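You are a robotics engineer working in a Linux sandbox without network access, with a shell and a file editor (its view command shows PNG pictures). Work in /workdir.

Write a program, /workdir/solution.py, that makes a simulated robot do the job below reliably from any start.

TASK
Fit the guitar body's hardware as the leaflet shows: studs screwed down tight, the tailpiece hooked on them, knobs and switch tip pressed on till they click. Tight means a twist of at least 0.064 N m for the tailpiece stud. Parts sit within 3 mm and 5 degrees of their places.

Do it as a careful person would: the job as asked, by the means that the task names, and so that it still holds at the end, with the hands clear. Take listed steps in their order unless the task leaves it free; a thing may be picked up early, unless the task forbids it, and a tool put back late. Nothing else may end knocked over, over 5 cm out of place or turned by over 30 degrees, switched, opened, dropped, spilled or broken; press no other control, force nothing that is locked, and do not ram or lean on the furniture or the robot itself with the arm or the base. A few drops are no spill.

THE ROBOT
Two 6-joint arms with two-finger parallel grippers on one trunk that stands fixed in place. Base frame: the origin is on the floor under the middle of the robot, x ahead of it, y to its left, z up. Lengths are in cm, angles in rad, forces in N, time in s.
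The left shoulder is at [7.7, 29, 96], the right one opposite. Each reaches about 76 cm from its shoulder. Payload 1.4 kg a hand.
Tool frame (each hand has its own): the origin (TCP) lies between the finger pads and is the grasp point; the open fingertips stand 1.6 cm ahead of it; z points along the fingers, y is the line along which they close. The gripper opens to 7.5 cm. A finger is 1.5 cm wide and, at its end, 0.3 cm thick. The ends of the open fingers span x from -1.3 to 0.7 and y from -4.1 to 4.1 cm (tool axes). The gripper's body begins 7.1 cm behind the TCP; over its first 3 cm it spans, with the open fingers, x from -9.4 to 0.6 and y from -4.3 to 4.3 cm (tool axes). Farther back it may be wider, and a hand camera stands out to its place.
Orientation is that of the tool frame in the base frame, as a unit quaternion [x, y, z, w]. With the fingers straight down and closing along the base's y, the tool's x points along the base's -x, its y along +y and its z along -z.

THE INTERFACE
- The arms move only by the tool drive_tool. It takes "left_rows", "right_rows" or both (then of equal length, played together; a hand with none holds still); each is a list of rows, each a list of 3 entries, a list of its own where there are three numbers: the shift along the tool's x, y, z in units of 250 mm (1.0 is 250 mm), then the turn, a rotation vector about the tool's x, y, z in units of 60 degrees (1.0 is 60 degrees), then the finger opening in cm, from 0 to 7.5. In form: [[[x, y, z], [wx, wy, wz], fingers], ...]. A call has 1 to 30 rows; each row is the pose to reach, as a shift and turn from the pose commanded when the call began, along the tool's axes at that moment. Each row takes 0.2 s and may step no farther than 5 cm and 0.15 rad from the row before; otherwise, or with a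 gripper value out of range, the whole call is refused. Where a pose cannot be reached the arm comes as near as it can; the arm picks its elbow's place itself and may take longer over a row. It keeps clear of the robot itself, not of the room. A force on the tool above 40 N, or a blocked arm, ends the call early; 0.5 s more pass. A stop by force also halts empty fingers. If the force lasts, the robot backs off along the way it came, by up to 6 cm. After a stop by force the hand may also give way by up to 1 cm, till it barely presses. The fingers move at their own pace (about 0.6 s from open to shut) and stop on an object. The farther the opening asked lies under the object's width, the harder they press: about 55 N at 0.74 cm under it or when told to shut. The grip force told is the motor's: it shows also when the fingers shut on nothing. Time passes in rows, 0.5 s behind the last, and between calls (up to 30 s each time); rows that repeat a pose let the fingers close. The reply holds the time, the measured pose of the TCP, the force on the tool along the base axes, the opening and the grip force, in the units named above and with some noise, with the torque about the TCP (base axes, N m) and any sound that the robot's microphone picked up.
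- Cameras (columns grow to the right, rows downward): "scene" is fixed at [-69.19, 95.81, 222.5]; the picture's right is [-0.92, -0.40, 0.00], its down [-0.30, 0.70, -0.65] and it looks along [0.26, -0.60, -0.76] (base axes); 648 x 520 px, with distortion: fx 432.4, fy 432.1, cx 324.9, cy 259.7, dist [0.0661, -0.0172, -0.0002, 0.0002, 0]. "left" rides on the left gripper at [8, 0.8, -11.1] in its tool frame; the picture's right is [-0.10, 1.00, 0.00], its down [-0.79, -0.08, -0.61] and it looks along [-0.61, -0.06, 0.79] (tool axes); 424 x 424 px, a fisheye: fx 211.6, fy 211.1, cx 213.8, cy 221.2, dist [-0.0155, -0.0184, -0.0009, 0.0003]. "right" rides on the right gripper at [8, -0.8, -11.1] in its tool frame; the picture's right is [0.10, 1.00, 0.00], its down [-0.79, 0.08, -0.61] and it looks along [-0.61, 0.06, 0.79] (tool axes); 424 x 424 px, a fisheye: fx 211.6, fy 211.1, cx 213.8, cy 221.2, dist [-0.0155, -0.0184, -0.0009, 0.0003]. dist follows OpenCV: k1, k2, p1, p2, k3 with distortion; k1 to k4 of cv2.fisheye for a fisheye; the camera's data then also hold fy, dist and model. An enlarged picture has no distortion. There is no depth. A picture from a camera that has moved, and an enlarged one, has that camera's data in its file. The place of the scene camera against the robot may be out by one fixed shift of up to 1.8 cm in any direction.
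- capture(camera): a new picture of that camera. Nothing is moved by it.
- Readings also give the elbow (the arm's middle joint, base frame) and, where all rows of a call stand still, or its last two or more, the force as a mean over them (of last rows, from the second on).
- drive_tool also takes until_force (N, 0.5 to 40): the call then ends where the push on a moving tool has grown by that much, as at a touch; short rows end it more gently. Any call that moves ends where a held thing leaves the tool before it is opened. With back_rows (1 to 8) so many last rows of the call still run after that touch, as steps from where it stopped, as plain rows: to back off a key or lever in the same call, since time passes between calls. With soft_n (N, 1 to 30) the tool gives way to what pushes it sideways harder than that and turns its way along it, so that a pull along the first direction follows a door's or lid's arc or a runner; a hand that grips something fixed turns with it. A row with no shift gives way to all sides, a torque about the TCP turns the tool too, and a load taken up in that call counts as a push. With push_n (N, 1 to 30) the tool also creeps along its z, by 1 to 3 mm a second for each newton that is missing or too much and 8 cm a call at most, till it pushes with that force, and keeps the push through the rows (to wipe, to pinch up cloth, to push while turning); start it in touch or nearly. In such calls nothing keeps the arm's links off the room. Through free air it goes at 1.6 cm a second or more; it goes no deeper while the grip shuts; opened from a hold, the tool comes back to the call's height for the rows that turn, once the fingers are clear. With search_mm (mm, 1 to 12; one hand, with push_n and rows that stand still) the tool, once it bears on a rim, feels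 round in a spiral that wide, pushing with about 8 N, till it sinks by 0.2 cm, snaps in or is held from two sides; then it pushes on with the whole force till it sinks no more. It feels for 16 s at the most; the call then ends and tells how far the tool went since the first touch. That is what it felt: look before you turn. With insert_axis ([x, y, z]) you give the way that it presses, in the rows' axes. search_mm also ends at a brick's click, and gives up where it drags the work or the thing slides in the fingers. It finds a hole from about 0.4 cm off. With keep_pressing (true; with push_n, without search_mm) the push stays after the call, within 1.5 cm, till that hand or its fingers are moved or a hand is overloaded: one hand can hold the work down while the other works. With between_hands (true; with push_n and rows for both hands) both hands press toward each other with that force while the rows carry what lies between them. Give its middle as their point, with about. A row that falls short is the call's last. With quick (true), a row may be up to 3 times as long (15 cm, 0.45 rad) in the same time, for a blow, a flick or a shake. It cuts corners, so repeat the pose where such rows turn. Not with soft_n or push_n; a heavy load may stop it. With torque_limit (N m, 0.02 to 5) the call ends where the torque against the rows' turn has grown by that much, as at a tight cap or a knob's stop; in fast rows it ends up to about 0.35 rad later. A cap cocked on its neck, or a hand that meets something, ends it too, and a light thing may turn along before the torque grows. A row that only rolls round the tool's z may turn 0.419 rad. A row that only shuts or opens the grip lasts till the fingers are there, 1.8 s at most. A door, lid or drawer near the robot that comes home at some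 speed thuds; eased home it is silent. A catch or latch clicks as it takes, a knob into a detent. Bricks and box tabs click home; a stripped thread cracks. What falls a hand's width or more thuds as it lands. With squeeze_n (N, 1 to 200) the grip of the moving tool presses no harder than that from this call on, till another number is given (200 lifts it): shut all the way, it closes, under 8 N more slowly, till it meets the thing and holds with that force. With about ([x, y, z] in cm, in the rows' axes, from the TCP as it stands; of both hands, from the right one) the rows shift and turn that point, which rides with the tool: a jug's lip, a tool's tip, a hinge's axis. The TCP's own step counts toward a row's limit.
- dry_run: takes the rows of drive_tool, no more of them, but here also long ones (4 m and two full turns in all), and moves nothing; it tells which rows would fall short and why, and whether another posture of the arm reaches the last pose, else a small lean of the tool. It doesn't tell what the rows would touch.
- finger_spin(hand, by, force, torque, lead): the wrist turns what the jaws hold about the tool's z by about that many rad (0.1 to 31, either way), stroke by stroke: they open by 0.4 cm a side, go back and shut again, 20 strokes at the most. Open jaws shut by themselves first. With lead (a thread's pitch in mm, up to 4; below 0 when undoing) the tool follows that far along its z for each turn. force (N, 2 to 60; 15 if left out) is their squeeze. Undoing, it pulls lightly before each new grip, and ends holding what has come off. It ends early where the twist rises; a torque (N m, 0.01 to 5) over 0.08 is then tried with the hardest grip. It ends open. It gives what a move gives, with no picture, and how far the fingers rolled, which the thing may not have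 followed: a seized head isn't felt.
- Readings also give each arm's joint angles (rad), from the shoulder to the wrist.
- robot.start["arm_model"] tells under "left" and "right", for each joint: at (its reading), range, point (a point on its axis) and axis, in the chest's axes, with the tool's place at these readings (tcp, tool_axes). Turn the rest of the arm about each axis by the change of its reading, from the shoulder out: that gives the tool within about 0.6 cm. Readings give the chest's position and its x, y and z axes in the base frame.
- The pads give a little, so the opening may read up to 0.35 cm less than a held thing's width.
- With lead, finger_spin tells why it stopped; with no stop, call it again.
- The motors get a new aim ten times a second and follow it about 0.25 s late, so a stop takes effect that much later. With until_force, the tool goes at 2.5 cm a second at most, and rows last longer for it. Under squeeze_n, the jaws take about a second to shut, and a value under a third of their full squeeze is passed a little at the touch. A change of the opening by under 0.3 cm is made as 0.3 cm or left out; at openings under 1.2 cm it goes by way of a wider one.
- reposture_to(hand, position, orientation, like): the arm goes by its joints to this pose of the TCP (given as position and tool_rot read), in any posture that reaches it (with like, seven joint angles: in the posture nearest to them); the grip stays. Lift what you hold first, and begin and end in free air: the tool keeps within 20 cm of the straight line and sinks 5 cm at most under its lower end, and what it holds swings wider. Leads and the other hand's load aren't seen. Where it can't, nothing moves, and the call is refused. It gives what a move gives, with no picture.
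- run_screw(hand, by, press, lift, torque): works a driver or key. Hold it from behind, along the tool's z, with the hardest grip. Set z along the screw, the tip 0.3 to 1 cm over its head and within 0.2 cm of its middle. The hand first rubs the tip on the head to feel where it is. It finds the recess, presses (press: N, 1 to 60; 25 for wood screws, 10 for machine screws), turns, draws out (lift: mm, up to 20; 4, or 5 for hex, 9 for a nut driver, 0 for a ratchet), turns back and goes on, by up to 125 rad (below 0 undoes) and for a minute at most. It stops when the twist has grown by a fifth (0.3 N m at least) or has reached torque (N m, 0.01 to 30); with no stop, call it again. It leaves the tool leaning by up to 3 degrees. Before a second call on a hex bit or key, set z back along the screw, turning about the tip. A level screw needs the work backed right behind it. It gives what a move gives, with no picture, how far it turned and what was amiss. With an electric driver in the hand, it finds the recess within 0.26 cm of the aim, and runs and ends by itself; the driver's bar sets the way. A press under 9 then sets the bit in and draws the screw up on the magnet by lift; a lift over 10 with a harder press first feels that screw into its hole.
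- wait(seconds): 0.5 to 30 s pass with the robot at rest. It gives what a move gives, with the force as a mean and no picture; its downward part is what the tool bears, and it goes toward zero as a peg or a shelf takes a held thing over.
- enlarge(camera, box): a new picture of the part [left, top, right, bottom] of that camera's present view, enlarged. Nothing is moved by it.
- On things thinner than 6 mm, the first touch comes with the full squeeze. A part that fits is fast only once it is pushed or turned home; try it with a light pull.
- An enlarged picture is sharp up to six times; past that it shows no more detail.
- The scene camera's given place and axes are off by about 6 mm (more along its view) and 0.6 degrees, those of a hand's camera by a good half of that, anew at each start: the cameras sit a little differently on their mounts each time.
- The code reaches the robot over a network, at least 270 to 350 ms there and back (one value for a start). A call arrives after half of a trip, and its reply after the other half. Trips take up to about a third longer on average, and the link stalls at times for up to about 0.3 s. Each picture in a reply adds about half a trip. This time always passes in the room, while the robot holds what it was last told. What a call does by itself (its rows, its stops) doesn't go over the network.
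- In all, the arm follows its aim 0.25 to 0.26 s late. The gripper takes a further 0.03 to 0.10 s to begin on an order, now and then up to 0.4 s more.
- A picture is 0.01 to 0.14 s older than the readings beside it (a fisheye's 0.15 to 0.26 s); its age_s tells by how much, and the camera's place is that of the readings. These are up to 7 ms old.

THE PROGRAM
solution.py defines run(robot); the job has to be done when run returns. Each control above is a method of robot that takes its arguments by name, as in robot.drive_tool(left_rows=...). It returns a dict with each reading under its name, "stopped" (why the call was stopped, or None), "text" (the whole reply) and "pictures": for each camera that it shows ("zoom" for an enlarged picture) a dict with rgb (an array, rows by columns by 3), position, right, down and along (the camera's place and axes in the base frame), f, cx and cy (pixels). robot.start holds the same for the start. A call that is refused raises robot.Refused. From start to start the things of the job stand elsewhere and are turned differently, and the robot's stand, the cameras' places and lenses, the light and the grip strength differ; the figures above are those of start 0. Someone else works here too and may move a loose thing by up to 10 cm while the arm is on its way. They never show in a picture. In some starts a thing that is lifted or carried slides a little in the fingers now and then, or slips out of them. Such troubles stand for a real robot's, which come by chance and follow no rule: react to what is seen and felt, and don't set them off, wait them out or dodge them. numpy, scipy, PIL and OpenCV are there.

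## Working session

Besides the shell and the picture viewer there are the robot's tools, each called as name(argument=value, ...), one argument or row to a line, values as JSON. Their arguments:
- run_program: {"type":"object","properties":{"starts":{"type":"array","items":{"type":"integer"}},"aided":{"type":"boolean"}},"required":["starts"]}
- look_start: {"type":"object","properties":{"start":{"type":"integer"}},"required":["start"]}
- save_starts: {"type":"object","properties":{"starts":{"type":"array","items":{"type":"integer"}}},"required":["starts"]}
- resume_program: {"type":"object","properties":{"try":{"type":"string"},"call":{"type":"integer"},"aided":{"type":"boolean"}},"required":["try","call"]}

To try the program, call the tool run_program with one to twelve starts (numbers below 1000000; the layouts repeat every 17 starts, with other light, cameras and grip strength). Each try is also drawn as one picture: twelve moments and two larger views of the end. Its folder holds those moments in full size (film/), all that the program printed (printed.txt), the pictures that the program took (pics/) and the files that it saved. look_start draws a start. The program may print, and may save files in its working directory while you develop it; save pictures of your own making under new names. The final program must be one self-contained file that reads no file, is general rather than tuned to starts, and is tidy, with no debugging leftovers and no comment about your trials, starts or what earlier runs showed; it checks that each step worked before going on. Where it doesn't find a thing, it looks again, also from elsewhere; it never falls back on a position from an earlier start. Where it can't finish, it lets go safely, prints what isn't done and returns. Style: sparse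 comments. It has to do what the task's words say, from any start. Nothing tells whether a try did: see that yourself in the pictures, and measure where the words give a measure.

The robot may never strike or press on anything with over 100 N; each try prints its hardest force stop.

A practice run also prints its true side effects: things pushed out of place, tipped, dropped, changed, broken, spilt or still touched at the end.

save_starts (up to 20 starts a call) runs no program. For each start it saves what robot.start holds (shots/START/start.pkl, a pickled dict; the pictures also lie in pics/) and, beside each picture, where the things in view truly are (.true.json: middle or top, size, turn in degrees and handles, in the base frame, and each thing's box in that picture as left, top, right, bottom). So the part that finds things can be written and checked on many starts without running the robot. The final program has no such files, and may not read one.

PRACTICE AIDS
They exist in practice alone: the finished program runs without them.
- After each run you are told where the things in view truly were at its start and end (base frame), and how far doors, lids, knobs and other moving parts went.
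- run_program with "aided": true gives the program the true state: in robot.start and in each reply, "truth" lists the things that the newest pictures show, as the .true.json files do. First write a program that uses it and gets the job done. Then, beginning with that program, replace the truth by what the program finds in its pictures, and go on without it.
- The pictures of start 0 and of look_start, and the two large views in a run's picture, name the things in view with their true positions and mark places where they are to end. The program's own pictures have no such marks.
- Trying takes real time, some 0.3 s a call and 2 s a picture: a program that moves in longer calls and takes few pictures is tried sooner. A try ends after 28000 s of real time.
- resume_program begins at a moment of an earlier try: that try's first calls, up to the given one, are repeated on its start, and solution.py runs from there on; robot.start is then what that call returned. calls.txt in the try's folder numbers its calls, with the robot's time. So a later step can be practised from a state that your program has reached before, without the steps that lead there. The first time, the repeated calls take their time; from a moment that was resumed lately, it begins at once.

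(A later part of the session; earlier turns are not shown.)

run_program(
  starts=[118,120],
)

```text
start 118: the program ran to its end; ended at 1365 s after 562 calls; force stops 0; side effects: none; picture: runs/076_start118/film.png
truly, at the start (base frame, cm): soapbar pickup middle [48.3, -24.8, 75.1], turned -83.0 degrees; soapbar pickup middle [50.6, -33.4, 75.1], turned 39.0 degrees; tailpiece middle [45.8, 28.0, 77.0], turned -89.0 degrees; bridge middle [45.6, 33.4, 76.9], turned -89.0 degrees; tailpiece stud middle [46.1, 40.5, 74.6], turned 38.0 degrees; tailpiece stud middle [21.0, 18.5, 74.6], turned 176.0 degrees; control knob middle [58.9, -23.8, 74.8], turned -48.0 degrees; control knob middle [31.5, -23.7, 75.4], turned -41.0 degrees; control knob middle [40.9, -35.2, 74.8], turned 59.0 degrees; bass ukulele neck middle [29.0, -64.5, 75.4], turned -90.0 degrees; guitar body middle [39.5, 3.0, 77.3], turned -90.0 degrees; knob board middle [29.1, -30.6, 74.8], turned -119.0 degrees; parts board middle [39.2, 30.7, 75.1], turned -89.0 degrees; leaflet middle [67.6, 16.6, 87.3], turned -92.0 degrees
truly, at the end (base frame, cm): soapbar pickup middle [39.4, -6.2, 78.3], turned -90.0 degrees; soapbar pickup middle [39.5, 2.6, 78.3], turned 90.0 degrees; tailpiece middle [45.8, 28.0, 77.0], turned -89.0 degrees; bridge middle [45.6, 33.4, 76.9], turned -89.0 degrees; tailpiece stud middle [46.1, 40.5, 74.6], turned 38.0 degrees; tailpiece stud middle [21.0, 18.5, 74.6], turned 176.0 degrees; control knob middle [58.9, -23.8, 74.8], turned -48.0 degrees; control knob middle [31.5, -23.7, 75.4], turned -41.0 degrees; control knob middle [40.9, -35.2, 74.8], turned 59.0 degrees; purple power lead middle [28.7, 57.5, 74.3]; bass ukulele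 neck middle [29.0, -64.5, 75.4], turned -90.0 degrees; purple power plug middle [38.5, 53.5, 74.6], turned -90.0 degrees; purple power plug middle [38.5, 61.5, 74.6], turned -90.0 degrees; knob board middle [29.1, -30.6, 74.8], turned -119.0 degrees; orange patch plug middle [38.6, 68.5, 74.7], turned -90.0 degrees; parts board middle [39.2, 30.7, 75.1], turned -89.0 degrees
Trying again: the right arm was held up (stopped in row 20 (right hand): the held thing left the tool; the commanded pose is now the measured one)
Trying again: the pickup is not under the hand
Trying again: the pickup is gone
Trying again: the pickup is gone
Trying again: the pickup is gone
Trying again: the pickup is gone
Trying again: the pickup is gone
Giving up: no pickup is to be seen
Not fitted: pickup, stud, stud, tailpiece, bridge, knob, knob, knob, switch tip

start 120: the program ran to its end; ended at 1642 s after 879 calls; force stops 0; side effects: none; picture: runs/076_start120/film.png
truly, at the start (base frame, cm): soapbar pickup middle [63.1, -24.6, 75.1], turned 21.0 degrees; soapbar pickup middle [50.7, -27.2, 75.1], turned 137.0 degrees; tailpiece middle [41.5, 24.1, 77.0], turned -90.0 degrees; bridge middle [41.5, 29.5, 76.9], turned -90.0 degrees; tailpiece stud middle [26.8, 34.4, 74.6], turned -17.0 degrees; tailpiece stud middle [54.8, 18.3, 74.6], turned 78.0 degrees; control knob middle [20.1, -29.7, 75.8], turned -39.0 degrees; control knob middle [30.0, -36.2, 75.4], turned 64.0 degrees; control knob middle [41.1, -28.6, 74.8], turned -173.0 degrees; guitar body middle [34.5, -2.0, 77.3], turned -90.0 degrees; parts board middle [35.0, 27.0, 75.1], turned -90.0 degrees; knob board middle [23.4, -29.4, 74.8], turned -89.0 degrees; leaflet middle [69.3, 4.1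, 87.3], turned -94.0 degrees; purple power plug middle [33.5, 48.5, 74.6], turned -90.0 degrees
truly, at the end (base frame, cm): soapbar pickup middle [34.6, -2.4, 78.3], turned 90.0 degrees; soapbar pickup middle [34.5, -11.2, 78.3], turned 90.0 degrees; tailpiece middle [34.5, 6.9, 79.1], turned -90.0 degrees; bridge middle [34.6, 2.2, 79.7], turned -90.0 degrees; tailpiece stud middle [38.7, 6.8, 78.6], turned 69.0 degrees; tailpiece stud middle [30.5, 6.8, 78.6], turned 90.0 degrees; control knob middle [25.3, 0.2, 79.5], turned -37.0 degrees; control knob middle [23.4, 5.4, 79.5], turned -77.0 degrees; control knob middle [25.0, 10.8, 79.5], turned -75.0 degrees; switch tip middle [25.5, -14.5, 80.1], turned 126.0 degrees; purple power lead middle [23.7, 52.5, 74.3]; purple power plug middle [33.5, 48.5, 74.6], turned -90.0 degrees; purple power plug middle [33.5, 56.5, 74.6], turned -90.0 degrees; orange patch plug middle [33.6, 63.5, 74.7], turned -90.0 degrees; bass ukulele neck middle [24.0, -69.5, 75.4], turned -90.0 degrees; knob board middle [23.4, -29.4, 74.8], turned -89.0 degrees
Trying again: the stud is not under the hand
All the hardware is fitted.
```

```bash
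cd /workdir; ls runs/076_start118 runs/076_start118/film | head -40; ls runs/076_start118/pics | wc -l; cat runs/076_start118/printed.txt; grep -n "left the tool" runs/076_start118/calls.txt | cut -c1-300; head -c 1500 runs/076_start118/calls.txt
```

```text
runs/076_start118:
calls.txt
film
film.png
pics
printed.txt
solution.py

runs/076_start118/film:
00_0s.png
01_41s.png
02_91s.png
03_142s.png
04_207s.png
05_291s.png
06_459s.png
07_642s.png
08_795s.png
09_937s.png
10_1171s.png
11_1365s.png
598
Trying again: the right arm was held up (stopped in row 20 (right hand): the held thing left the tool; the commanded pose is now the measured one)
Trying again: the pickup is not under the hand
Trying again: the pickup is gone
Trying again: the pickup is gone
Trying again: the pickup is gone
Trying again: the pickup is gone
Trying again: the pickup is gone
Giving up: no pickup is to be seen
Not fitted: pickup, stud, stud, tailpiece, bridge, knob, knob, knob, switch tip
1 2.0 s drive_tool
2 3.5 s drive_tool
3 6.6 s drive_tool
4 7.0 s capture
5 10.0 s drive_tool
6 10.3 s capture
7 10.9 s enlarge
8 11.4 s enlarge
9 14.9 s drive_tool
10 15.2 s capture
11 21.1 s drive_tool
12 21.4 s capture
13 25.3 s drive_tool
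14 25.7 s capture
15 30.0 s drive_tool
16 30.4 s capture
17 34.8 s drive_tool
18 35.1 s capture
19 37.5 s enlarge
20 38.8 s enlarge
21 40.0 s enlarge
22 41.2 s enlarge
23 45.2 s drive_tool
24 45.5 s capture
25 46.7 s enlarge
26 49.4 s enlarge
27 51.6 s enlarge
28 52.4 s enlarge
29 53.7 s enlarge
30 55.0 s enlarge
31 56.8 s enlarge
32 58.1 s enlarge
33 59.2 s enlarge
34 62.9 s drive_tool
35 63.2 s capture
36 64.3 s enlarge
37 65.0 s enlarge
38 66.3 s enlarge
39 67.7 s enlarge
40 69.1 s enlarge
41 70.3 s enlarge
42 75.5 s drive_tool
43 77.0 s drive_tool
44 82.3 s drive_tool
45 82.6 s capture
46 85.8 s drive_tool
47 86.1 s capture
48 86.6 s enlarge
49 87.2 s enlarge
50 90.7 s drive_tool
51 91.0 s capture
52 96.1 s drive_tool
53 96.5 s capture
54 100.8 s drive_tool
55 101.1 s capture
56 105.8 s drive_tool
57 106.1 s capture
58 110.1 s drive_tool
59 110.5 s capture
60 111.5 s enlarge
61 112.1 s enlarge
62 112.7 s enlarge
63 113.3 s enlarge
64 115.1 s enlarge
65 116.4 s enlarge
66 123.2 s drive_tool
67 123.6 s capture
68 124.7 s enlarge
69 125.3 s enlarge
70 125.9 s enlarge
71 126.6 s enlarge
72 127.8 s enlarge
73 128.9 s enlarge
74 132.6 s drive_tool
75 132.9 s capture
76 138.1 s drive_tool
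77 141.7 s drive_tool
78 142.1 s capture
79 142.9 s e
```

View /workdir/runs/076_start118/film.png

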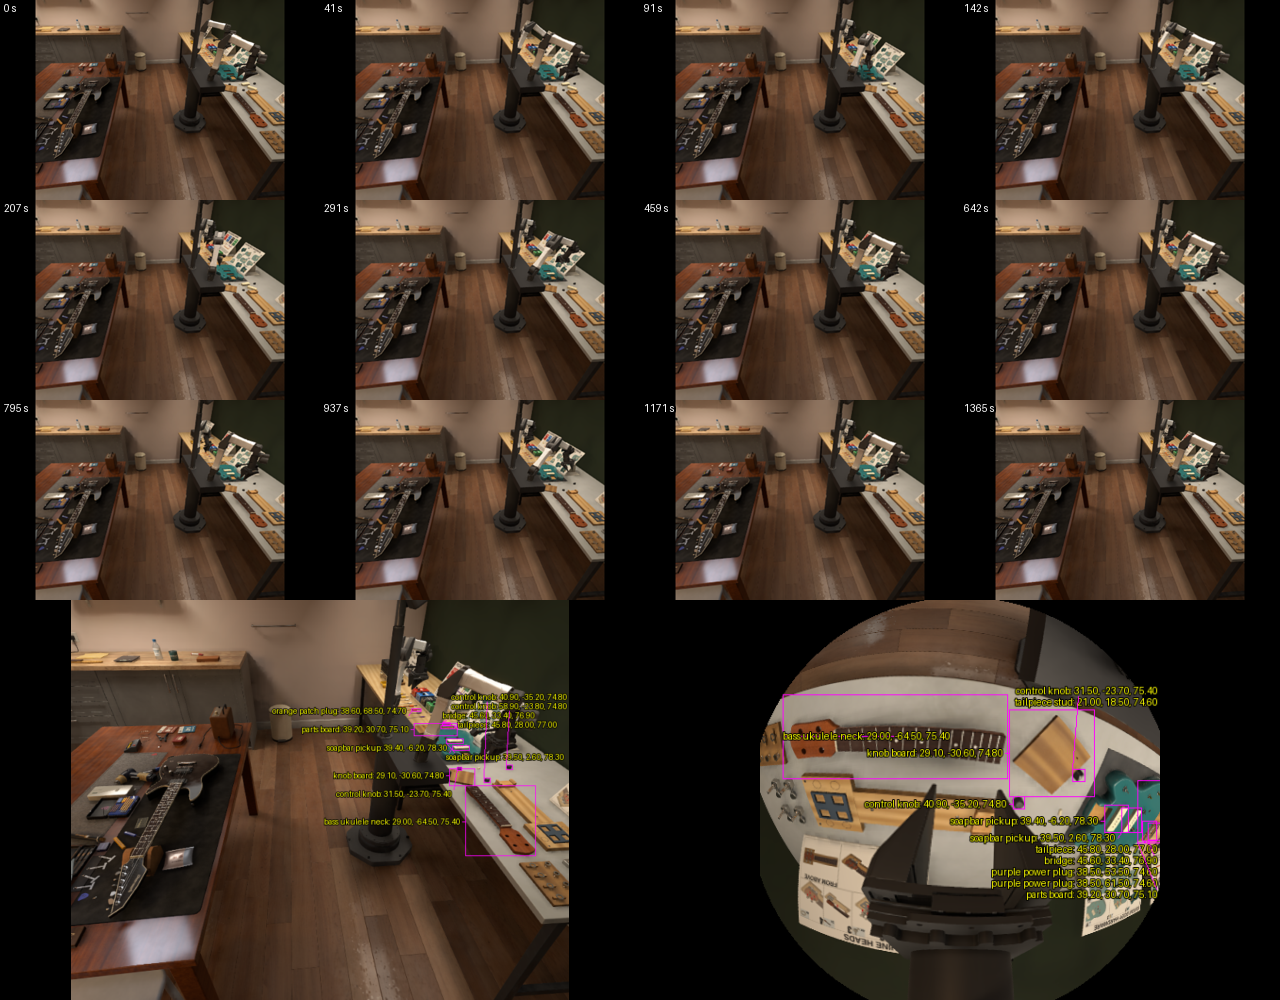

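```bash
cd /workdir; sed -n 935,1500p solution.py
```

```text
                             [(0.29, 0), (0.648, 1.04), (0.648, 1.175), (0.648, 1.86), (0.648, 2.175), (0.605, 2.22)],
                             0.08),
            0.7, [(90, 10), (0, 360), (180, 360)], waist=1.6, lays=(90,), contrast=0.79)
TAILPIECE = Part('tailpiece', 1, tailpiece_shape(), 0.8, [(0, 4)], waist=0.5)
BRIDGE = Part('bridge', 1, bridge_shape(), 0.87, [(0, 4)], 180, waist=0.5)
KNOB = Part('knob', 3, Lathe([(1.25, 0), (1.185, 1.42), (1.055, 1.58)],
                             [(0.31, 0), (1.25, 0), (1.185, 1.42), (1.055, 1.58), (0.86, 1.585)]),
            1.4, [(0, 360), (180, 360), (92, 15), (37, 20)], waist=1.05, squeeze=35, lays=(0, 92, 180))
TIP = Part('switch tip', 1, Lathe([(0.363, 0), (0.484, 1.22), (0.444, 1.566), (0.2, 1.772)],
                                  [(0.363, 0), (0.191, 0), (0.444, 1.566), (0.2, 1.772)], 0.06),
           0.45, [(84.5, 10), (96.5, 10), (0, 360)], waist=1.22, squeeze=25, lays=(84.5, 0))
KNOB_BOARD = Part('knob board', 1, Prism(rounded(12.5, 12.5, 0), 0, 1.03, 0.6), 1.03, [(0, 3)], 90)
PARTS_BOARD = Part('parts board', 1, Prism(rounded(27, 13, 0), 0, 1.58, 0.8), 1.58, [(0, 2)], 180)
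LANDMARKS = PICKUP, BRIDGE, KNOB
BOARDS, LARGE, SMALL = (KNOB_BOARD, PARTS_BOARD), (PICKUP, TAILPIECE, BRIDGE), (STUD, KNOB, TIP)


def peaks(score, apart, count):
    """The cells of the highest summits of a map."""
    top = np.argwhere(score >= cv2.dilate(score, np.ones((2 * int(apart) + 1,) * 2)))
    return top[np.argsort(-score[tuple(top.T)])[:count]]


def edge_maps(colour, seen):
    """How plain an edge each pixel shows, for eight directions of its normal."""
    gx, gy = np.gradient(colour / 0.07, axis=(0, 1))
    a = np.arange(8) * np.pi / 8
    plain = np.array([np.minimum(norm(gx * c + gy * s, axis=2), 1) for c, s in zip(np.cos(a), np.sin(a))])
    maps = (plain - 0.6 * np.roll(plain, 4, 0)) * seen + 0.25 * (1 - seen)
    return [cv2.dilate(m.astype(np.float32), np.ones((2, 2))) for m in maps]


def likely_poses(part, shot, spot, radius, count):
    """Slides the part's outline over the picture near a spot of a surface; gives the best poses of each tilt."""
    px, z = min(np.clip(45 / part.shape.span, 3.5, 18), 1.1 * shot.scale(spot)), spot[2] + part.brow
    slide, half = int(radius * px), int(0.75 * part.shape.span * px) + 2
    maps = edge_maps(*shot.plan(grid(spot - (slide + half) / px, spot + (slide + half + 0.5) / px, 1 / px, z)))
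    best = []
    for rests in part.rests:
        found, kept = [], []
        for T in part.resting(rests, spot):
            samples = carried(T, part.shape.edges(apply(inv(T), shot.eye)))
            rays = np.array([samples[:, 0], samples[:, 0] + 0.01 * samples[:, 1]]) - shot.eye
            here, ahead = (shot.eye + rays * (z - shot.eye[2]) / rays[..., 2:] - spot)[..., :2] * px
            bins = np.round(np.arctan2(*((ahead - here) * [1, -1]).T) * 8 / np.pi).astype(int) % 8
            cells = np.unique(np.c_[np.clip(np.round(here + half + 0.5), 0, 2 * half).astype(int), bins], axis=0)
            score = sum(maps[k][i:i + 2 * slide + 1, j:j + 2 * slide + 1] for i, j, k in cells) / len(cells)
            found += [(score[i, j], pose([(i - slide) / px, (j - slide) / px, 0]) @ T)
                      for i, j in peaks(score, px, 1 + int(radius / 4))]
        for _, T in sorted(found, key=lambda f: -f[0]):
            if len(kept) < count and all(norm(gap(T, U) * [1, 1, 1, 4, 4, 4]) > 1 for U in kept):
                kept.append(T)
        best += kept
    return best


def specks(shot, spot, radius, count):
    """Places that stand out from their surroundings in every direction, with how much they do."""
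    P = grid(spot - radius - 2, spot + radius + 2, 0.12, spot[2] + 0.6)
    colour, seen = shot.plan(P)
    light = colour.mean(2)
    channels = np.dstack([light, -light, 2 * (colour[..., :2].mean(2) - colour[..., 2])])
    ends = np.round(15 + 15 * ring(1, 0, 24)[:, 0, :2]).astype(int).tolist()
    bars = [cv2.line(np.zeros((31, 31), np.uint8), ends[k], ends[k + 12], 1) for k in range(12)]
    rest = channels - np.max([cv2.morphologyEx(channels, cv2.MORPH_OPEN, bar & bar[::-1, ::-1]) for bar in bars], 0)
    score = cv2.GaussianBlur(np.clip(rest.max(2) - 0.02, 0, 0.3) * seen, (0, 0), 3.5)
    score = score * (norm(P - spot, axis=2) < radius)
    return [(score[i, j], P[i, j]) for i, j in peaks(score, 10, count) if seen[i, j] > 0.5]


# ---------------------------------------------------------------- room to move

class Thing:
    """A part somewhere on the bench, or in a hand that holds it at the pose G."""

    def __init__(self, part, T, score=0):
        self.part, self.score, self.arm, self.fitted, self.home = part, score, None, False, None
        self.G, self.taken, self.width, self.sound, self.T = None, None, 0, False, T
        self.clicked, self.failures, self.eyes, self.shunned, self.twists = False, 0, [], [], []

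    @property
    def T(self):
        return self.arm.tool @ self.G if self.arm else self.place

    @T.setter
    def T(self, T):
        self.place = T
        if self.arm:
            self.G = inv(self.arm.tool) @ T

    @property
    def centre(self):
        return self.part.centre(self.T)

    @property
    def points(self):
        return apply(self.T, self.part.shape.points)

    def near(self, point, margin):
        return norm(np.maximum(abs(apply(inv(self.T), point) - self.part.middle) - self.part.size / 2, 0)) < margin


class Relief:
    """A height map of the bench. The leaflet rises behind it, and other work may lie at its ends."""

    LOW, STEP = np.array([-40, -64]), 0.1

    def __init__(self, height, free=np.zeros(3)):
        self.height, self.free, self.maps = height, free, {}

    @classmethod
    def bare(cls, body):
        P = grid(cls.LOW, -cls.LOW, cls.STEP, 0)
        height = np.where(body.covers(P), 0, np.where((abs(P[..., :2]) < [16, 20]).all(-1), MAT, TABLE))
        return cls(height.astype(np.float32))

    def plus(self, solids):
        other = Relief(self.height.copy(), self.free)
        for points in solids:
            for z in np.unique(np.ceil(points[:, 2] * 10 - 0.2) / 10):
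                hull = cv2.convexHull(self.cell(points[points[:, 2] > z - 0.081])[:, ::-1].astype(np.int32))
                x, y, w, h = cv2.boundingRect(hull)
                part = other.height[y:y + h, x:x + w]
                mask = cv2.fillConvexPoly(np.zeros((h, w), np.uint8), hull - [x, y], 1) > 0
                part[mask] = np.maximum(part[mask], z)
        return other

    def cluttered(self, free):
        """With the unknown at the bench's ends, and the leaflet as near as it can be, given a free spot."""
        clutter = np.ones(self.height.shape, np.uint8)
        clutter[:, self.cell(np.array([0, -40]))[1]:self.cell(np.array([0, 42]))[1]] = 0
        cv2.circle(clutter, self.cell(free)[::-1].tolist(), round(6 / self.STEP), 0, -1)
        return Relief(np.where(clutter, np.maximum(self.height, TABLE + 3), self.height), free)

    def cell(self, P):
        return np.clip(np.round((P[..., :2] - self.LOW) / self.STEP).astype(int), 0, np.array(self.height.shape) - 1)

    def at(self, P, within=0):
        """The greatest height within some cm of each point."""
        if within not in self.maps:
            n = 2 * round(within / self.STEP) + 1
            self.maps[within] = cv2.dilate(self.height, cv2.getStructuringElement(cv2.MORPH_ELLIPSE, (n, n)))
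        i = self.cell(P)
        return self.maps[within][i[..., 0], i[..., 1]]

    def clearance(self, P, within):
        x, y = self.free[:2]
        foot = np.where(P[..., 1] * np.sign(y) > abs(y) - 5, max(18, x + 3.5), 18)
        leaflet = np.minimum(TABLE + 1.8 * (P[..., 0] + within - foot), 23)
        return P[..., 2] - np.maximum(self.at(P, within), leaflet)

    def hides(self, P, eye):
        points = P[..., None, :] + unit(eye - P)[..., None, :] * np.geomspace(0.1, 7, 14)[:, None]
        return (self.at(points) > points[..., 2] + 0.08).any(-1)


class Among:
    """A shape at about the pose T, without the edges that its surroundings hide."""

    def __init__(self, shape, T, relief):
        self.shape, self.T, self.relief = shape, T, relief

    def edges(self, eye):
        samples = self.shape.edges(eye)
        return samples[~self.relief.hides(apply(self.T, samples[:, 0]), apply(self.T, eye))]


def pinch(value, least, enough):
    """A cost that is infinite under the least value, one at it and nothing from enough on."""
    return np.where(value < least, np.inf, np.clip((enough - value) / (enough - least), 0, 1) ** 2)


def facing(yaw, tilt, roll=0):
    """With a tilt below zero the fingers point along the heading yaw, above zero against it."""
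    return turn(Z, yaw) @ turn(X, roll) @ turn(Y, tilt) @ DOWN


def spread(T, deviations):
    """A covariance in outer axes from deviations (cm, degrees) along the axes of a pose."""
    R = np.kron(np.eye(2), T[:3, :3])
    return R @ np.diag(np.r_[deviations[:3], np.radians(deviations[3:])] ** 2) @ R.T


class Bench:
    """Both arms, what they know of the bench, and how they get about over it."""

    def __init__(self, robot):
        self.robot, self.body, self.things = robot, Body(), []
        self.ground = Relief.bare(self.body)
        self.left, self.right = self.arms = [Arm(robot, side, pose([-42, 0, -78.4])) for side in ('left', 'right')]
        self.busy, self.blind = self.left, 0

    def other(self, arm):
        return self.right if arm is self.left else self.left

    def relief(self, but=None):
        solids = [shape.points + np.r_[at, 0] for at, shape in self.body.fittings]
        for thing in self.things:
            if thing is not but and not thing.arm:
                shape = thing.part.shape
                solids += [apply(thing.T, solid.points) for solid in getattr(shape, 'solids', [shape])]
        return self.ground.plus(solids)

    def strain(self, arm, poses, opening, relief, load=0):
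        """How awkward each tool pose is for an arm: infinite where the arm can't safely take it."""
        H, points = poses.reshape(-1, 4, 4), Fingers(0).points()
        opening, sides = np.broadcast_to(opening, poses.shape[:-2]).ravel(), (Fingers(1).points() - points)[:, 1:2]
        cost, q, down = np.full(len(H), np.inf), np.zeros((len(H), 6)), H[:, 2, 2] < -0.5
        q[down] = arm.cal.postures(H[down])
        room = np.minimum(arm.chain.room(q[down]), arm.chain.room(arm.cal.postures(raised(H[down], 2.5))) + 0.02)
        cost[down] = 2 * pinch(room, 0.06, 0.3)
        back = norm(points - 1.7 * Z, axis=1)
        tips = back < 5.5
        for i in np.array_split(np.flatnonzero(cost < np.inf), 1 + len(H) // 4000):
            P, camera = placed(H[i], points) + sides * (opening[i, None] * H[i, :3, 1])[:, None], H[i] @ arm.mount
            cost[i] += 9 * pinch(arm.chain.apart(q[i], Fingers(4).points()[::3]), 1.3, 5)
            if load:
                cost[i] += 5 * pinch(arm.chain.apart(arm.chain.bearing(q[i], load), Fingers(4).points()[::3]), 0, 3)
            cost[i] += 2 * pinch((relief.clearance(P[:, ~tips], 0.7) / back[~tips]).min(1, initial=1), 0.03, 0.12)
            for within, price in ((0.1, np.inf), (0.2, 1.5), (0.4, 1), (0.7, 0.5)):
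                cost[i] += np.where(relief.clearance(P[:, tips], within).min(1, initial=1) < 0.02, price, 0)
            C = unit(placed(inv(camera), self.body.rim[::6]))
            seen = (C[..., 2] > 0.62) & (C[..., 1] < 0.55 * abs(C[..., 0]) - 0.1)
            cost[i] += 1.5 * pinch(seen.mean(1), 0, 0.3)
        return cost.reshape(poses.shape[:-2])

    def travel(self, arm, T, margin=1.5):
        """Moves by the joints, lifted as far as it takes to pass over everything."""
        if arm.adrift:
            arm.anchor()
        goal, points = arm.cal.posture(T), Fingers(arm.width).points()
        if arm.held:
            points = np.vstack([points, apply(arm.held.G, arm.held.part.shape.points)])
        relief = self.relief().cluttered(max(T[:3, 3], arm.tool[:3, 3], key=lambda p: p[0]))
        n = int(max(norm(T[:3, 3] - arm.tool[:3, 3]) / 3, abs(goal - arm.q).max() / 0.1)) + 2
        path = np.linspace(arm.q, goal, n)
        poses = np.array([arm.cal.predict(q, 0)[0] for q in path])
        lift = np.clip(margin - relief.clearance(placed(poses, points), 1.2).min(1), 0, 10)
        lift = np.maximum(lift, np.maximum(np.r_[lift[1:], 0], np.r_[0, lift[:-1]]))
        lift = np.minimum(np.maximum.accumulate(lift), np.maximum.accumulate(lift[::-1])[::-1])
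        up, down = np.arange(0, lift[0] - 0.3, 2.5), np.arange(0, lift[-1] - 0.3, 2.5)[::-1]
        i = np.r_[np.zeros(len(up), int), np.arange(n), np.full(len(down), n - 1)]
        shift = np.outer(np.r_[up, lift, down], Z)
        low, high = arm.chain.range.T
        for _ in range(4):
            way = path[i] + arm.cal.postures(pose(shift) @ poses[i]) - arm.cal.postures(poses[i])
            way = np.clip(way, low + [0.03, 0.03, 0.35, 0.03, 0.03, 0.03], high - 0.03)
            shift[:, 0] += np.maximum(3.3 - arm.chain.apart(way, points), 0)
        arm.follow(np.vstack([way[1:-1], goal]))

    def park(self, arm):
        q = arm.chain.postures(pose([25, 50 if arm is self.left else -50, 98], DOWN))
        if abs(q - arm.q).max() > 0.1:
            self.travel(arm, arm.cal.predict(q, 0)[0], 4)

    def use(self, arm):
        """Clears the way for an arm and, the first time, lets it find its bearings."""
        self.busy = arm
        self.park(self.other(arm))
        if not arm.cal.sightings:
            self.calibrate(arm)

    def viewpoint(self, arm, point, distance, radius, avoid=()):
        """An easy pose that has the surroundings of a point in clear view, from another side than some eyes."""
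        R = facing(*combinations(range(-180, 180, 15), range(-48, 31, 6), (-20, 0, 20)))
        relief, options = self.relief().cluttered(point), []
        around = apply(inv(arm.cal.stand), point + ring(radius, 0, 6)[:, 0])
        for price, back, off, aside in ((0, 1, 10, 0), (1, 1, 0, 25), (1, 1, 0, -25), (1.5, 1.35, 10, 0),
                                        (2, 1.35, 0, 25), (2, 1.35, 0, -25), (3.5, 1.8, 10, 0)):
            if all(cost > price + 3 for cost, _ in options):
                rays = R @ turn(Y, -off) @ turn(X, aside) @ Z
                eyes = point - back * distance * rays
                H = pose(eyes - R @ arm.mount[:3, 3], R)
                cost = price + self.strain(arm, raised(H, -1), arm.width, relief) + 4 * (1 + rays[:, 2])
                cost += 0.5 * abs(R[:, 2, 1]) + 0.1 * norm(arm.cal.postures(H) - arm.q, axis=1)
                cost += sum(4 * relief.hides(point + up * Z + 0 * rays, eyes) for up in (0.1, 0.5))
                sights = np.linspace(around, apply(inv(arm.cal.stand), eyes)[:, None], 16)[2:]
                cost += 15 * (arm.chain.off_robot(sights).min(0) < 0.8).mean(1)
                cost += sum(4 * pinch(angle(-rays, eye - point), 0, 35) for eye in avoid)
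                options.append((cost.min(), H[cost.argmin()]))
< truncated lines 281-287 >
...      """The whole view and close-ups of (point, span), with their poses put right by the body."""
        shots = [arm.picture()] + [arm.picture(point, span) for point, span in targets]
        self.sight(arm, shots)
        return shots

    def landmarks(self, shots):
        """The parts that are fast on the body and plain to see, and the pictures with all other parts masked."""
        marks, masked = [], copy.deepcopy(shots)
        for thing in self.things:
            if thing.part in LANDMARKS and thing.fitted and thing.home is not None:
                marks.append(Placed(thing.part.shape, thing.home))
            else:
                for shot in masked:
                    shot.block(thing.points)
        return marks, masked

    def align(self, shape, shots, doubt, pivot, mean=np.eye(4)):
        """Fits edges of the body to pictures, from as far off as the doubt about its pose allows."""
        corners = np.vstack([lever(np.array([x, y, 0]) - pivot)[:2] for x in (-9, 9) for y in (-12, 12)])
        T, reach = mean, 2.5 * np.sqrt(np.diag(corners @ doubt @ corners.T).max())
        if reach > 0.9:
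            reaches = np.geomspace(min(reach, 4), 0.4, 5)
            T = Fit(Sketch(self.body.outline), T, shots[:1], doubt, reaches, pivot, Shot.teal).T
        return Fit(shape, T, shots, doubt, np.geomspace(np.clip(reach, 0.3, 0.7), 0.08, 4), pivot, mean=mean)

    def sight(self, arm, shots):
        """Corrects the arm's calibration, and the pictures' poses, by the edges of the body and the mat."""
        tool, (marks, masked) = arm.tool, self.landmarks(shots)
        fit = self.align(Sketch(self.body.edges, marks), masked, arm.cal.doubt(arm.q, arm.way), tool[:3, 3])
        if fit.support < 0.35:
            self.blind += len(fit.hits) > 100
            return False
        arm.cal.learn(arm.q, arm.way, inv(fit.T) @ tool, fit.info)
        self.blind = 0
        for shot in shots:
            shot.T = arm.camera
        return True

    def find_body(self, arm):
        side = 1 if arm is self.left else -1
        for x, y in ((37, 9), (31, 4), (43, 18), (26, -2), (30, 20)):
            q = arm.chain.postures(pose([x, y * side, 96], facing(5 - 40 * side, -4)))
            arm.follow(np.linspace(arm.q, q, 2 + int(abs(q - arm.q).max() / 0.08))[1:])
            shot = arm.picture()
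            share, T = body_in(shot, self.body)
            if share > 0.3:
                arm.cal.restart(inv(T) @ arm.cal.base)
                if not self.other(arm).cal.sightings:
                    self.other(arm).cal.restart(arm.cal.base)
                shot.T = arm.camera
                if self.sight(arm, [shot]):
                    return
        raise Trouble('the body is not in sight')

    def find_fingers(self, arm):
        """Finds where the camera truly sits on the hand."""
        tool = arm.tool
        shots = [arm.picture(apply(tool, [0, side * 3.9, 0.3]), 4.2, fingers=False) for side in (-1, 1)]
        fit = Fit(Fingers(arm.width), tool, shots, [0.5, 0.3, 0.6] + [0.005] * 3, np.geomspace(0.7, 0.03, 8),
                  arm.camera[:3, 3], lambda shot: -100 * np.log(shot.rgb[..., 1] + 10))
        if fit.support > 0.5:
            arm.mount = inv(fit.T) @ tool @ arm.mount
            arm.cal.sightings = [(q, way, T @ inv(tool) @ fit.T, W) for q, way, T, W in arm.cal.sightings]
            arm.cal.learn(*arm.cal.sightings[-1])
        return fit.support > 0.5

    def calibrate(self, arm):
        if not arm.held:
            arm.jaws(7.5)
        self.find_body(arm)
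        side, found = 1 if arm is self.left else -1, bool(arm.held)
        for p, yaw, tilt in (([-4, 2, 9], -40, -12), ([-6, 6 * side, 5], -70, -20), ([-3, 5 * side, 6], 10, -35),
                             ([-9, 4 * side, 5], -20, 10), ([-8, 8 * side, 6], 30, -25)):
            H = pose(p, facing(yaw * side, tilt))
            q = arm.cal.postures(H)
            if arm.chain.room(q) > 0.1 and arm.chain.apart(q, Fingers(7.5).points()) > 4:
                self.travel(arm, H, 3)
                self.view(arm)
                found = found or self.find_fingers(arm)

    def shift(self, D):
        """Moves the mat and what lies beside the body, which stay behind when the body is pushed."""
        self.body.mat = carried(D, self.body.mat)
        for thing in self.things:
            if not thing.arm and thing.centre[2] < -1:
                thing.T = D @ thing.T

    def slippage(self, arm, shot):
        """The shift and turn of the body over the mat that a picture shows."""
        pivot, (marks, masked), doubt = arm.tool[:3, 3], self.landmarks([shot]), arm.cal.doubt(arm.q, arm.way)
        mat = Fit(Sketch(self.body.mat_edges), np.eye(4), masked, doubt, np.geomspace(0.5, 0.08, 4), pivot)
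        play = spread(np.eye(4), [0.5, 0.5, 0, 0, 0, 1.5]) @ lever(pivot).T
        doubt = inv(mat.info + inv(doubt)) + arm.cal.NOISE + lever(pivot) @ play
        top = self.align(Sketch(self.body.own_edges, marks), masked, doubt, pivot, mat.T)
        return play @ inv(doubt) @ top.x * (top.support > 0.35 and len(top.hits) > 200 and mat.support > 0.6)

    def trace(self, arm):
        """Looks from above whether the work has pushed the body, and makes up for it."""
        eyes = []
        for _ in range(3):
            self.travel(arm, self.viewpoint(arm, np.zeros(3), 30, 14, eyes))
            eyes.append(arm.camera[:3, 3])
            slip = self.slippage(arm, arm.picture())
            if norm(slip[:2]) + 14 * abs(slip[5]) < 0.2:
                return
            D = inv(moved(np.eye(4), slip))
            self.shift(D)
            for each in self.arms:
                each.cal.shift(D)

    def reorient(self, arm):
        """Finds the body anew after it has been lost from sight."""
        self.travel(arm, raised(arm.tool, 5))
        q, before = arm.q, arm.tool
        for each in self.arms:
            each.cal.restart(each.cal.base)
        self.calibrate(arm)
        D = arm.cal.predict(q, 0)[0] @ inv(before)
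        self.shift(pose(D[:3, 3] * [1, 1, 0], turn(Z, heading(D[:3, 0]))))


# ---------------------------------------------------------------- finding the parts

SPOTS = np.array([(x, y * side, z) for spots, z in ((((-11, 27), (5, 30), (20, 27)), TABLE),
                                                   (((-9, 41), (10, 41), (18, 11), (-16, 12)), TABLE), (((0, 8),), 0))
                  for side in (1, -1) for x, y in spots])


def leans(T):
    return 12 < angle(T[:3, 2], Z) < 75


def looseness(T, shift, degrees, rise=0.03):
    """How far a resting part may be from its pose T; heights are known best on the body."""
    lean = 5 if leans(T) else 1
    return spread(np.eye(4), [shift, shift, rise if T[2, 3] > -0.5 else max(rise, 0.12), lean, lean, degrees])


def looks_like(part, T, shot):
    """Tells the small parts apart by their shades, taken against what lies round them."""
    hull = cv2.convexHull(np.round(shot.project(apply(T, part.shape.points))).astype(np.int32))
    mask = cv2.fillConvexPoly(np.zeros(shot.seen.shape, np.uint8), hull, 1)
    n = 2 * int(0.15 * shot.scale(part.centre(T))) + 1
    masks = [cv2.erode(mask, np.ones((n, n)))] + [cv2.dilate(mask, np.ones((k, k))) for k in (n, 4 * n)]
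    inner, near, far = [m * shot.seen > 0.5 for m in masks]
    if min(inner.sum(), (far & ~near).sum()) < 8:
        return False
    light = np.log(shot.rgb.mean(2) + 20)
    dark, bright = np.percentile(light[inner], [12, 88]) - np.median(light[far & ~near])
    span = bright - dark
    return {STUD: span > 0.4 and dark < -0.2, KNOB: dark < -0.35, TIP: dark > -0.2 and span < 0.45}[part]


def lacks_poles(part, T, shot):
    """Whether a close-up belies a pickup, by showing no row of screws along its top."""
    if part is not PICKUP or shot.k is not None:
        return False
    u = shot.project(apply(T, grid([-3.1, -1.2], [3.05, 1.25], 0.1, part.size[2])))
    colour, seen = np.log(30 + sample(shot.rgb, u)), sample(shot.seen, u) > 0.5
    rough = norm(colour[6:] - colour[1:-5], axis=2) * seen[6:] * seen[1:-5]
    rough = rough.reshape(7, 8, 5, 5).mean((1, 3)) + 0.012
    return np.median(rough[:, 2] / np.maximum(rough[:, 0], rough[:, 4])) < 1.8


class Finder(Bench):
    def __init__(self, robot):
        super().__init__(robot)
        self.eyes, self.duds, self.lost = {}, [], 0

    def floor(self):
        """The surfaces that a part can rest on."""
        return self.ground.plus([thing.points for thing in self.things if thing.part in BOARDS])

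    def refit(self, part, T, shots, prior, relief, reach=0.4):
        """Fits a part to pictures, with little trust in the distance that a small one's size suggests."""
        ray = np.r_[part.centre(T) - shots[0].eye, 0, 0, 0]
        prior = prior - (0.8 if part in LARGE else 0.975) * np.outer(ray, ray) / (ray @ inv(prior) @ ray)
        return Fit(Among(part.shape, T, relief), T, shots, prior, np.geomspace(reach, 0.05, 5), part.centre(T))

    def matches(self, part, shot, point, radius, count=4, but=None):
        """Resting poses of a part that would show near a point in a picture, the best fitting first."""
        floor, relief, guesses, found = self.floor(), self.relief(but), [], []
        railed = part in (TAILPIECE, BRIDGE)
        for z in (TABLE,) if part in BOARDS else (TABLE, TABLE + KNOB_BOARD.brow, TABLE + PARTS_BOARD.brow, 0):
            for top in (z, RAILS) if railed and z == TABLE + PARTS_BOARD.brow else (z,):
                spot = shot.on_level(shot.project(point), top + part.brow) - part.brow * Z
                if (abs(floor.at(grid(spot - radius - 0.5, spot + radius + 0.5, 0.4, 0)) - z) < 0.25).any():
                    guesses += likely_poses(part, shot, spot, radius, count)
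        for T in guesses:
            centre, z = part.centre(T), part.floor(T)
            under = floor.at(centre, 0.3)
            if abs(under - z) < 0.3:
                T = pose((shot.eye - centre) * (under - z) / (shot.eye - centre)[2]) @ T
            fit = self.refit(part, T, [shot], looseness(T, 0.3, 8), relief)
            points = apply(fit.T, (part.shape.points - part.middle) * [0.8, 0.8, 1] + part.middle)
            sunk = (floor.at(points) - points[:, 2]).max() > 0.3
            if leans(T):
                afloat = floor.at(centre, 1.5) < z + 0.3
            elif railed and abs(under - TABLE - PARTS_BOARD.brow) < 0.1:
                afloat = abs(z - RAILS) > 0.1
            else:
                afloat = z > under + 0.3
            taken = any(norm(part.centre(fit.T)[:2] - at) < 0.5 for at, _ in self.body.fittings)
            score = fit.all_round(shot) / part.contrast - 0.15 * sunk - 0.1 * afloat - 0.3 * taken
            if score > 0.2:
                score -= 0.17 * (part in SMALL and not looks_like(part, fit.T, shot))
                found.append((score - 0.25 * lacks_poles(part, fit.T, shot), fit.T))
        return sorted(found, key=lambda f: -f[0]) or [(0, np.eye(4))]

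    def missing(self, part):
        return max(part.count - sum(thing.part is part and thing.score > 0.5 for thing in self.things), 0)

    def known(self, point):
        return (any(thing.near(point, 0.6) for thing in self.things if thing.part not in BOARDS)
                or any(norm(point[:2] - at) < 1.3 for at, _ in self.body.fittings))

    def nearer(self, point):
        return min(self.arms, key=lambda arm: norm((arm.cal.shoulder - point)[:2]) - 12 * (arm is self.busy))

    def leads(self, shot, spot):
        """Points of a whole view that are worth a close-up, with the parts that may lie there."""
        floor, levels = self.floor(), np.arange(0, TABLE - 0.1, -0.2)[:, None]
        for part in filter(self.missing, LARGE):
            for score, T in self.matches(part, shot, spot, 13, 3):
                if score > 0.36:
                    yield part.centre(T), (part,)
        for score, point in specks(shot, spot, 14, 14) if any(map(self.missing, SMALL)) else ():
            line = shot.eye + (point - shot.eye) * (levels + 0.6 - shot.eye[2]) / (point - shot.eye)[2]
            point = line[np.argmax(floor.at(line) > levels[:, 0] - 0.1)]
            on_bench = -21.5 < point[0] < (32 if abs(point[1]) > 23 else 23) and -50 < point[1] < 38.6 + self.lost
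            if score > 0.095 and on_bench and (point[2] < 0 or self.lost):
                yield point, SMALL

    def scan(self, spot):
        """Looks over the bench round a spot, from a new side if it has been seen before."""
        arm, eyes = self.nearer(spot), self.eyes.setdefault(tuple(spot), [])
        self.use(arm)
        self.travel(arm, self.viewpoint(arm, spot, 27, 7, eyes[-2:]))
        shot = self.view(arm)[0]
        eyes.append(shot.eye)
        for part in BOARDS:
            old = [thing for thing in self.things if thing.part is part]
            score, T = self.matches(part, shot, spot, 13, 4, *old)[0]
            if score > max([0.55] + [thing.score for thing in old]):
                self.things = [thing for thing in self.things if thing not in old] + [Thing(part, T, score)]
        for point, parts in self.leads(shot, spot):
            if self.known(point) or sum(norm(point - p) < 1 for p in self.duds) >= len(eyes):
                continue
            close = arm.picture(point, 2.5 + 1.1 * max(part.shape.span for part in parts))
            found = [(*self.matches(part, close, point, 1.4)[0], part) for part in parts]
            score, T, part = max(found, key=lambda m: m[0])
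            if score > 0.43 and not self.known(part.centre(T)):
                self.things.append(Thing(part, part.nearest(T, np.eye(4)), score))
            else:
                self.duds.append(point)

    def survey(self):
        """Looks over both sides of the bench, and farther round as long as parts are missing."""
        for spot in SPOTS[:6]:
            with suppress(Trouble):
                self.scan(spot)
        unseen = list(range(6, len(SPOTS) - 2))
        while unseen and any(map(self.missing, LARGE + SMALL)):
            kin = [t.centre for t in self.things if t.part.count > 1 and self.missing(t.part)]
            kin = kin or [self.busy.tool[:3, 3]]
            i = min(unseen, key=lambda i: norm(SPOTS[i] - kin, axis=1).min() + 30 * (SPOTS[i, 1] * kin[0][1] < 0))
            unseen.remove(i)
            with suppress(Trouble):
                self.scan(SPOTS[i])

    def prune(self):
        """Drops sightings that are clearly poorer than as many others of their kind as the job has."""
        self.things = [thing for thing in self.things if thing.part.count >
                       sum(t.part is thing.part and t.score > thing.score + 0.1 for t in self.things)]

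    def doubt(self, thing):
        """Drops the least certain sighting that hems a thing in; if it is a real part, it is sought again later."""
        near = [t for t in self.things
                if t is not thing and t.part not in BOARDS and t.score < 1 and t.near(thing.centre, 6)]
        if near:
```

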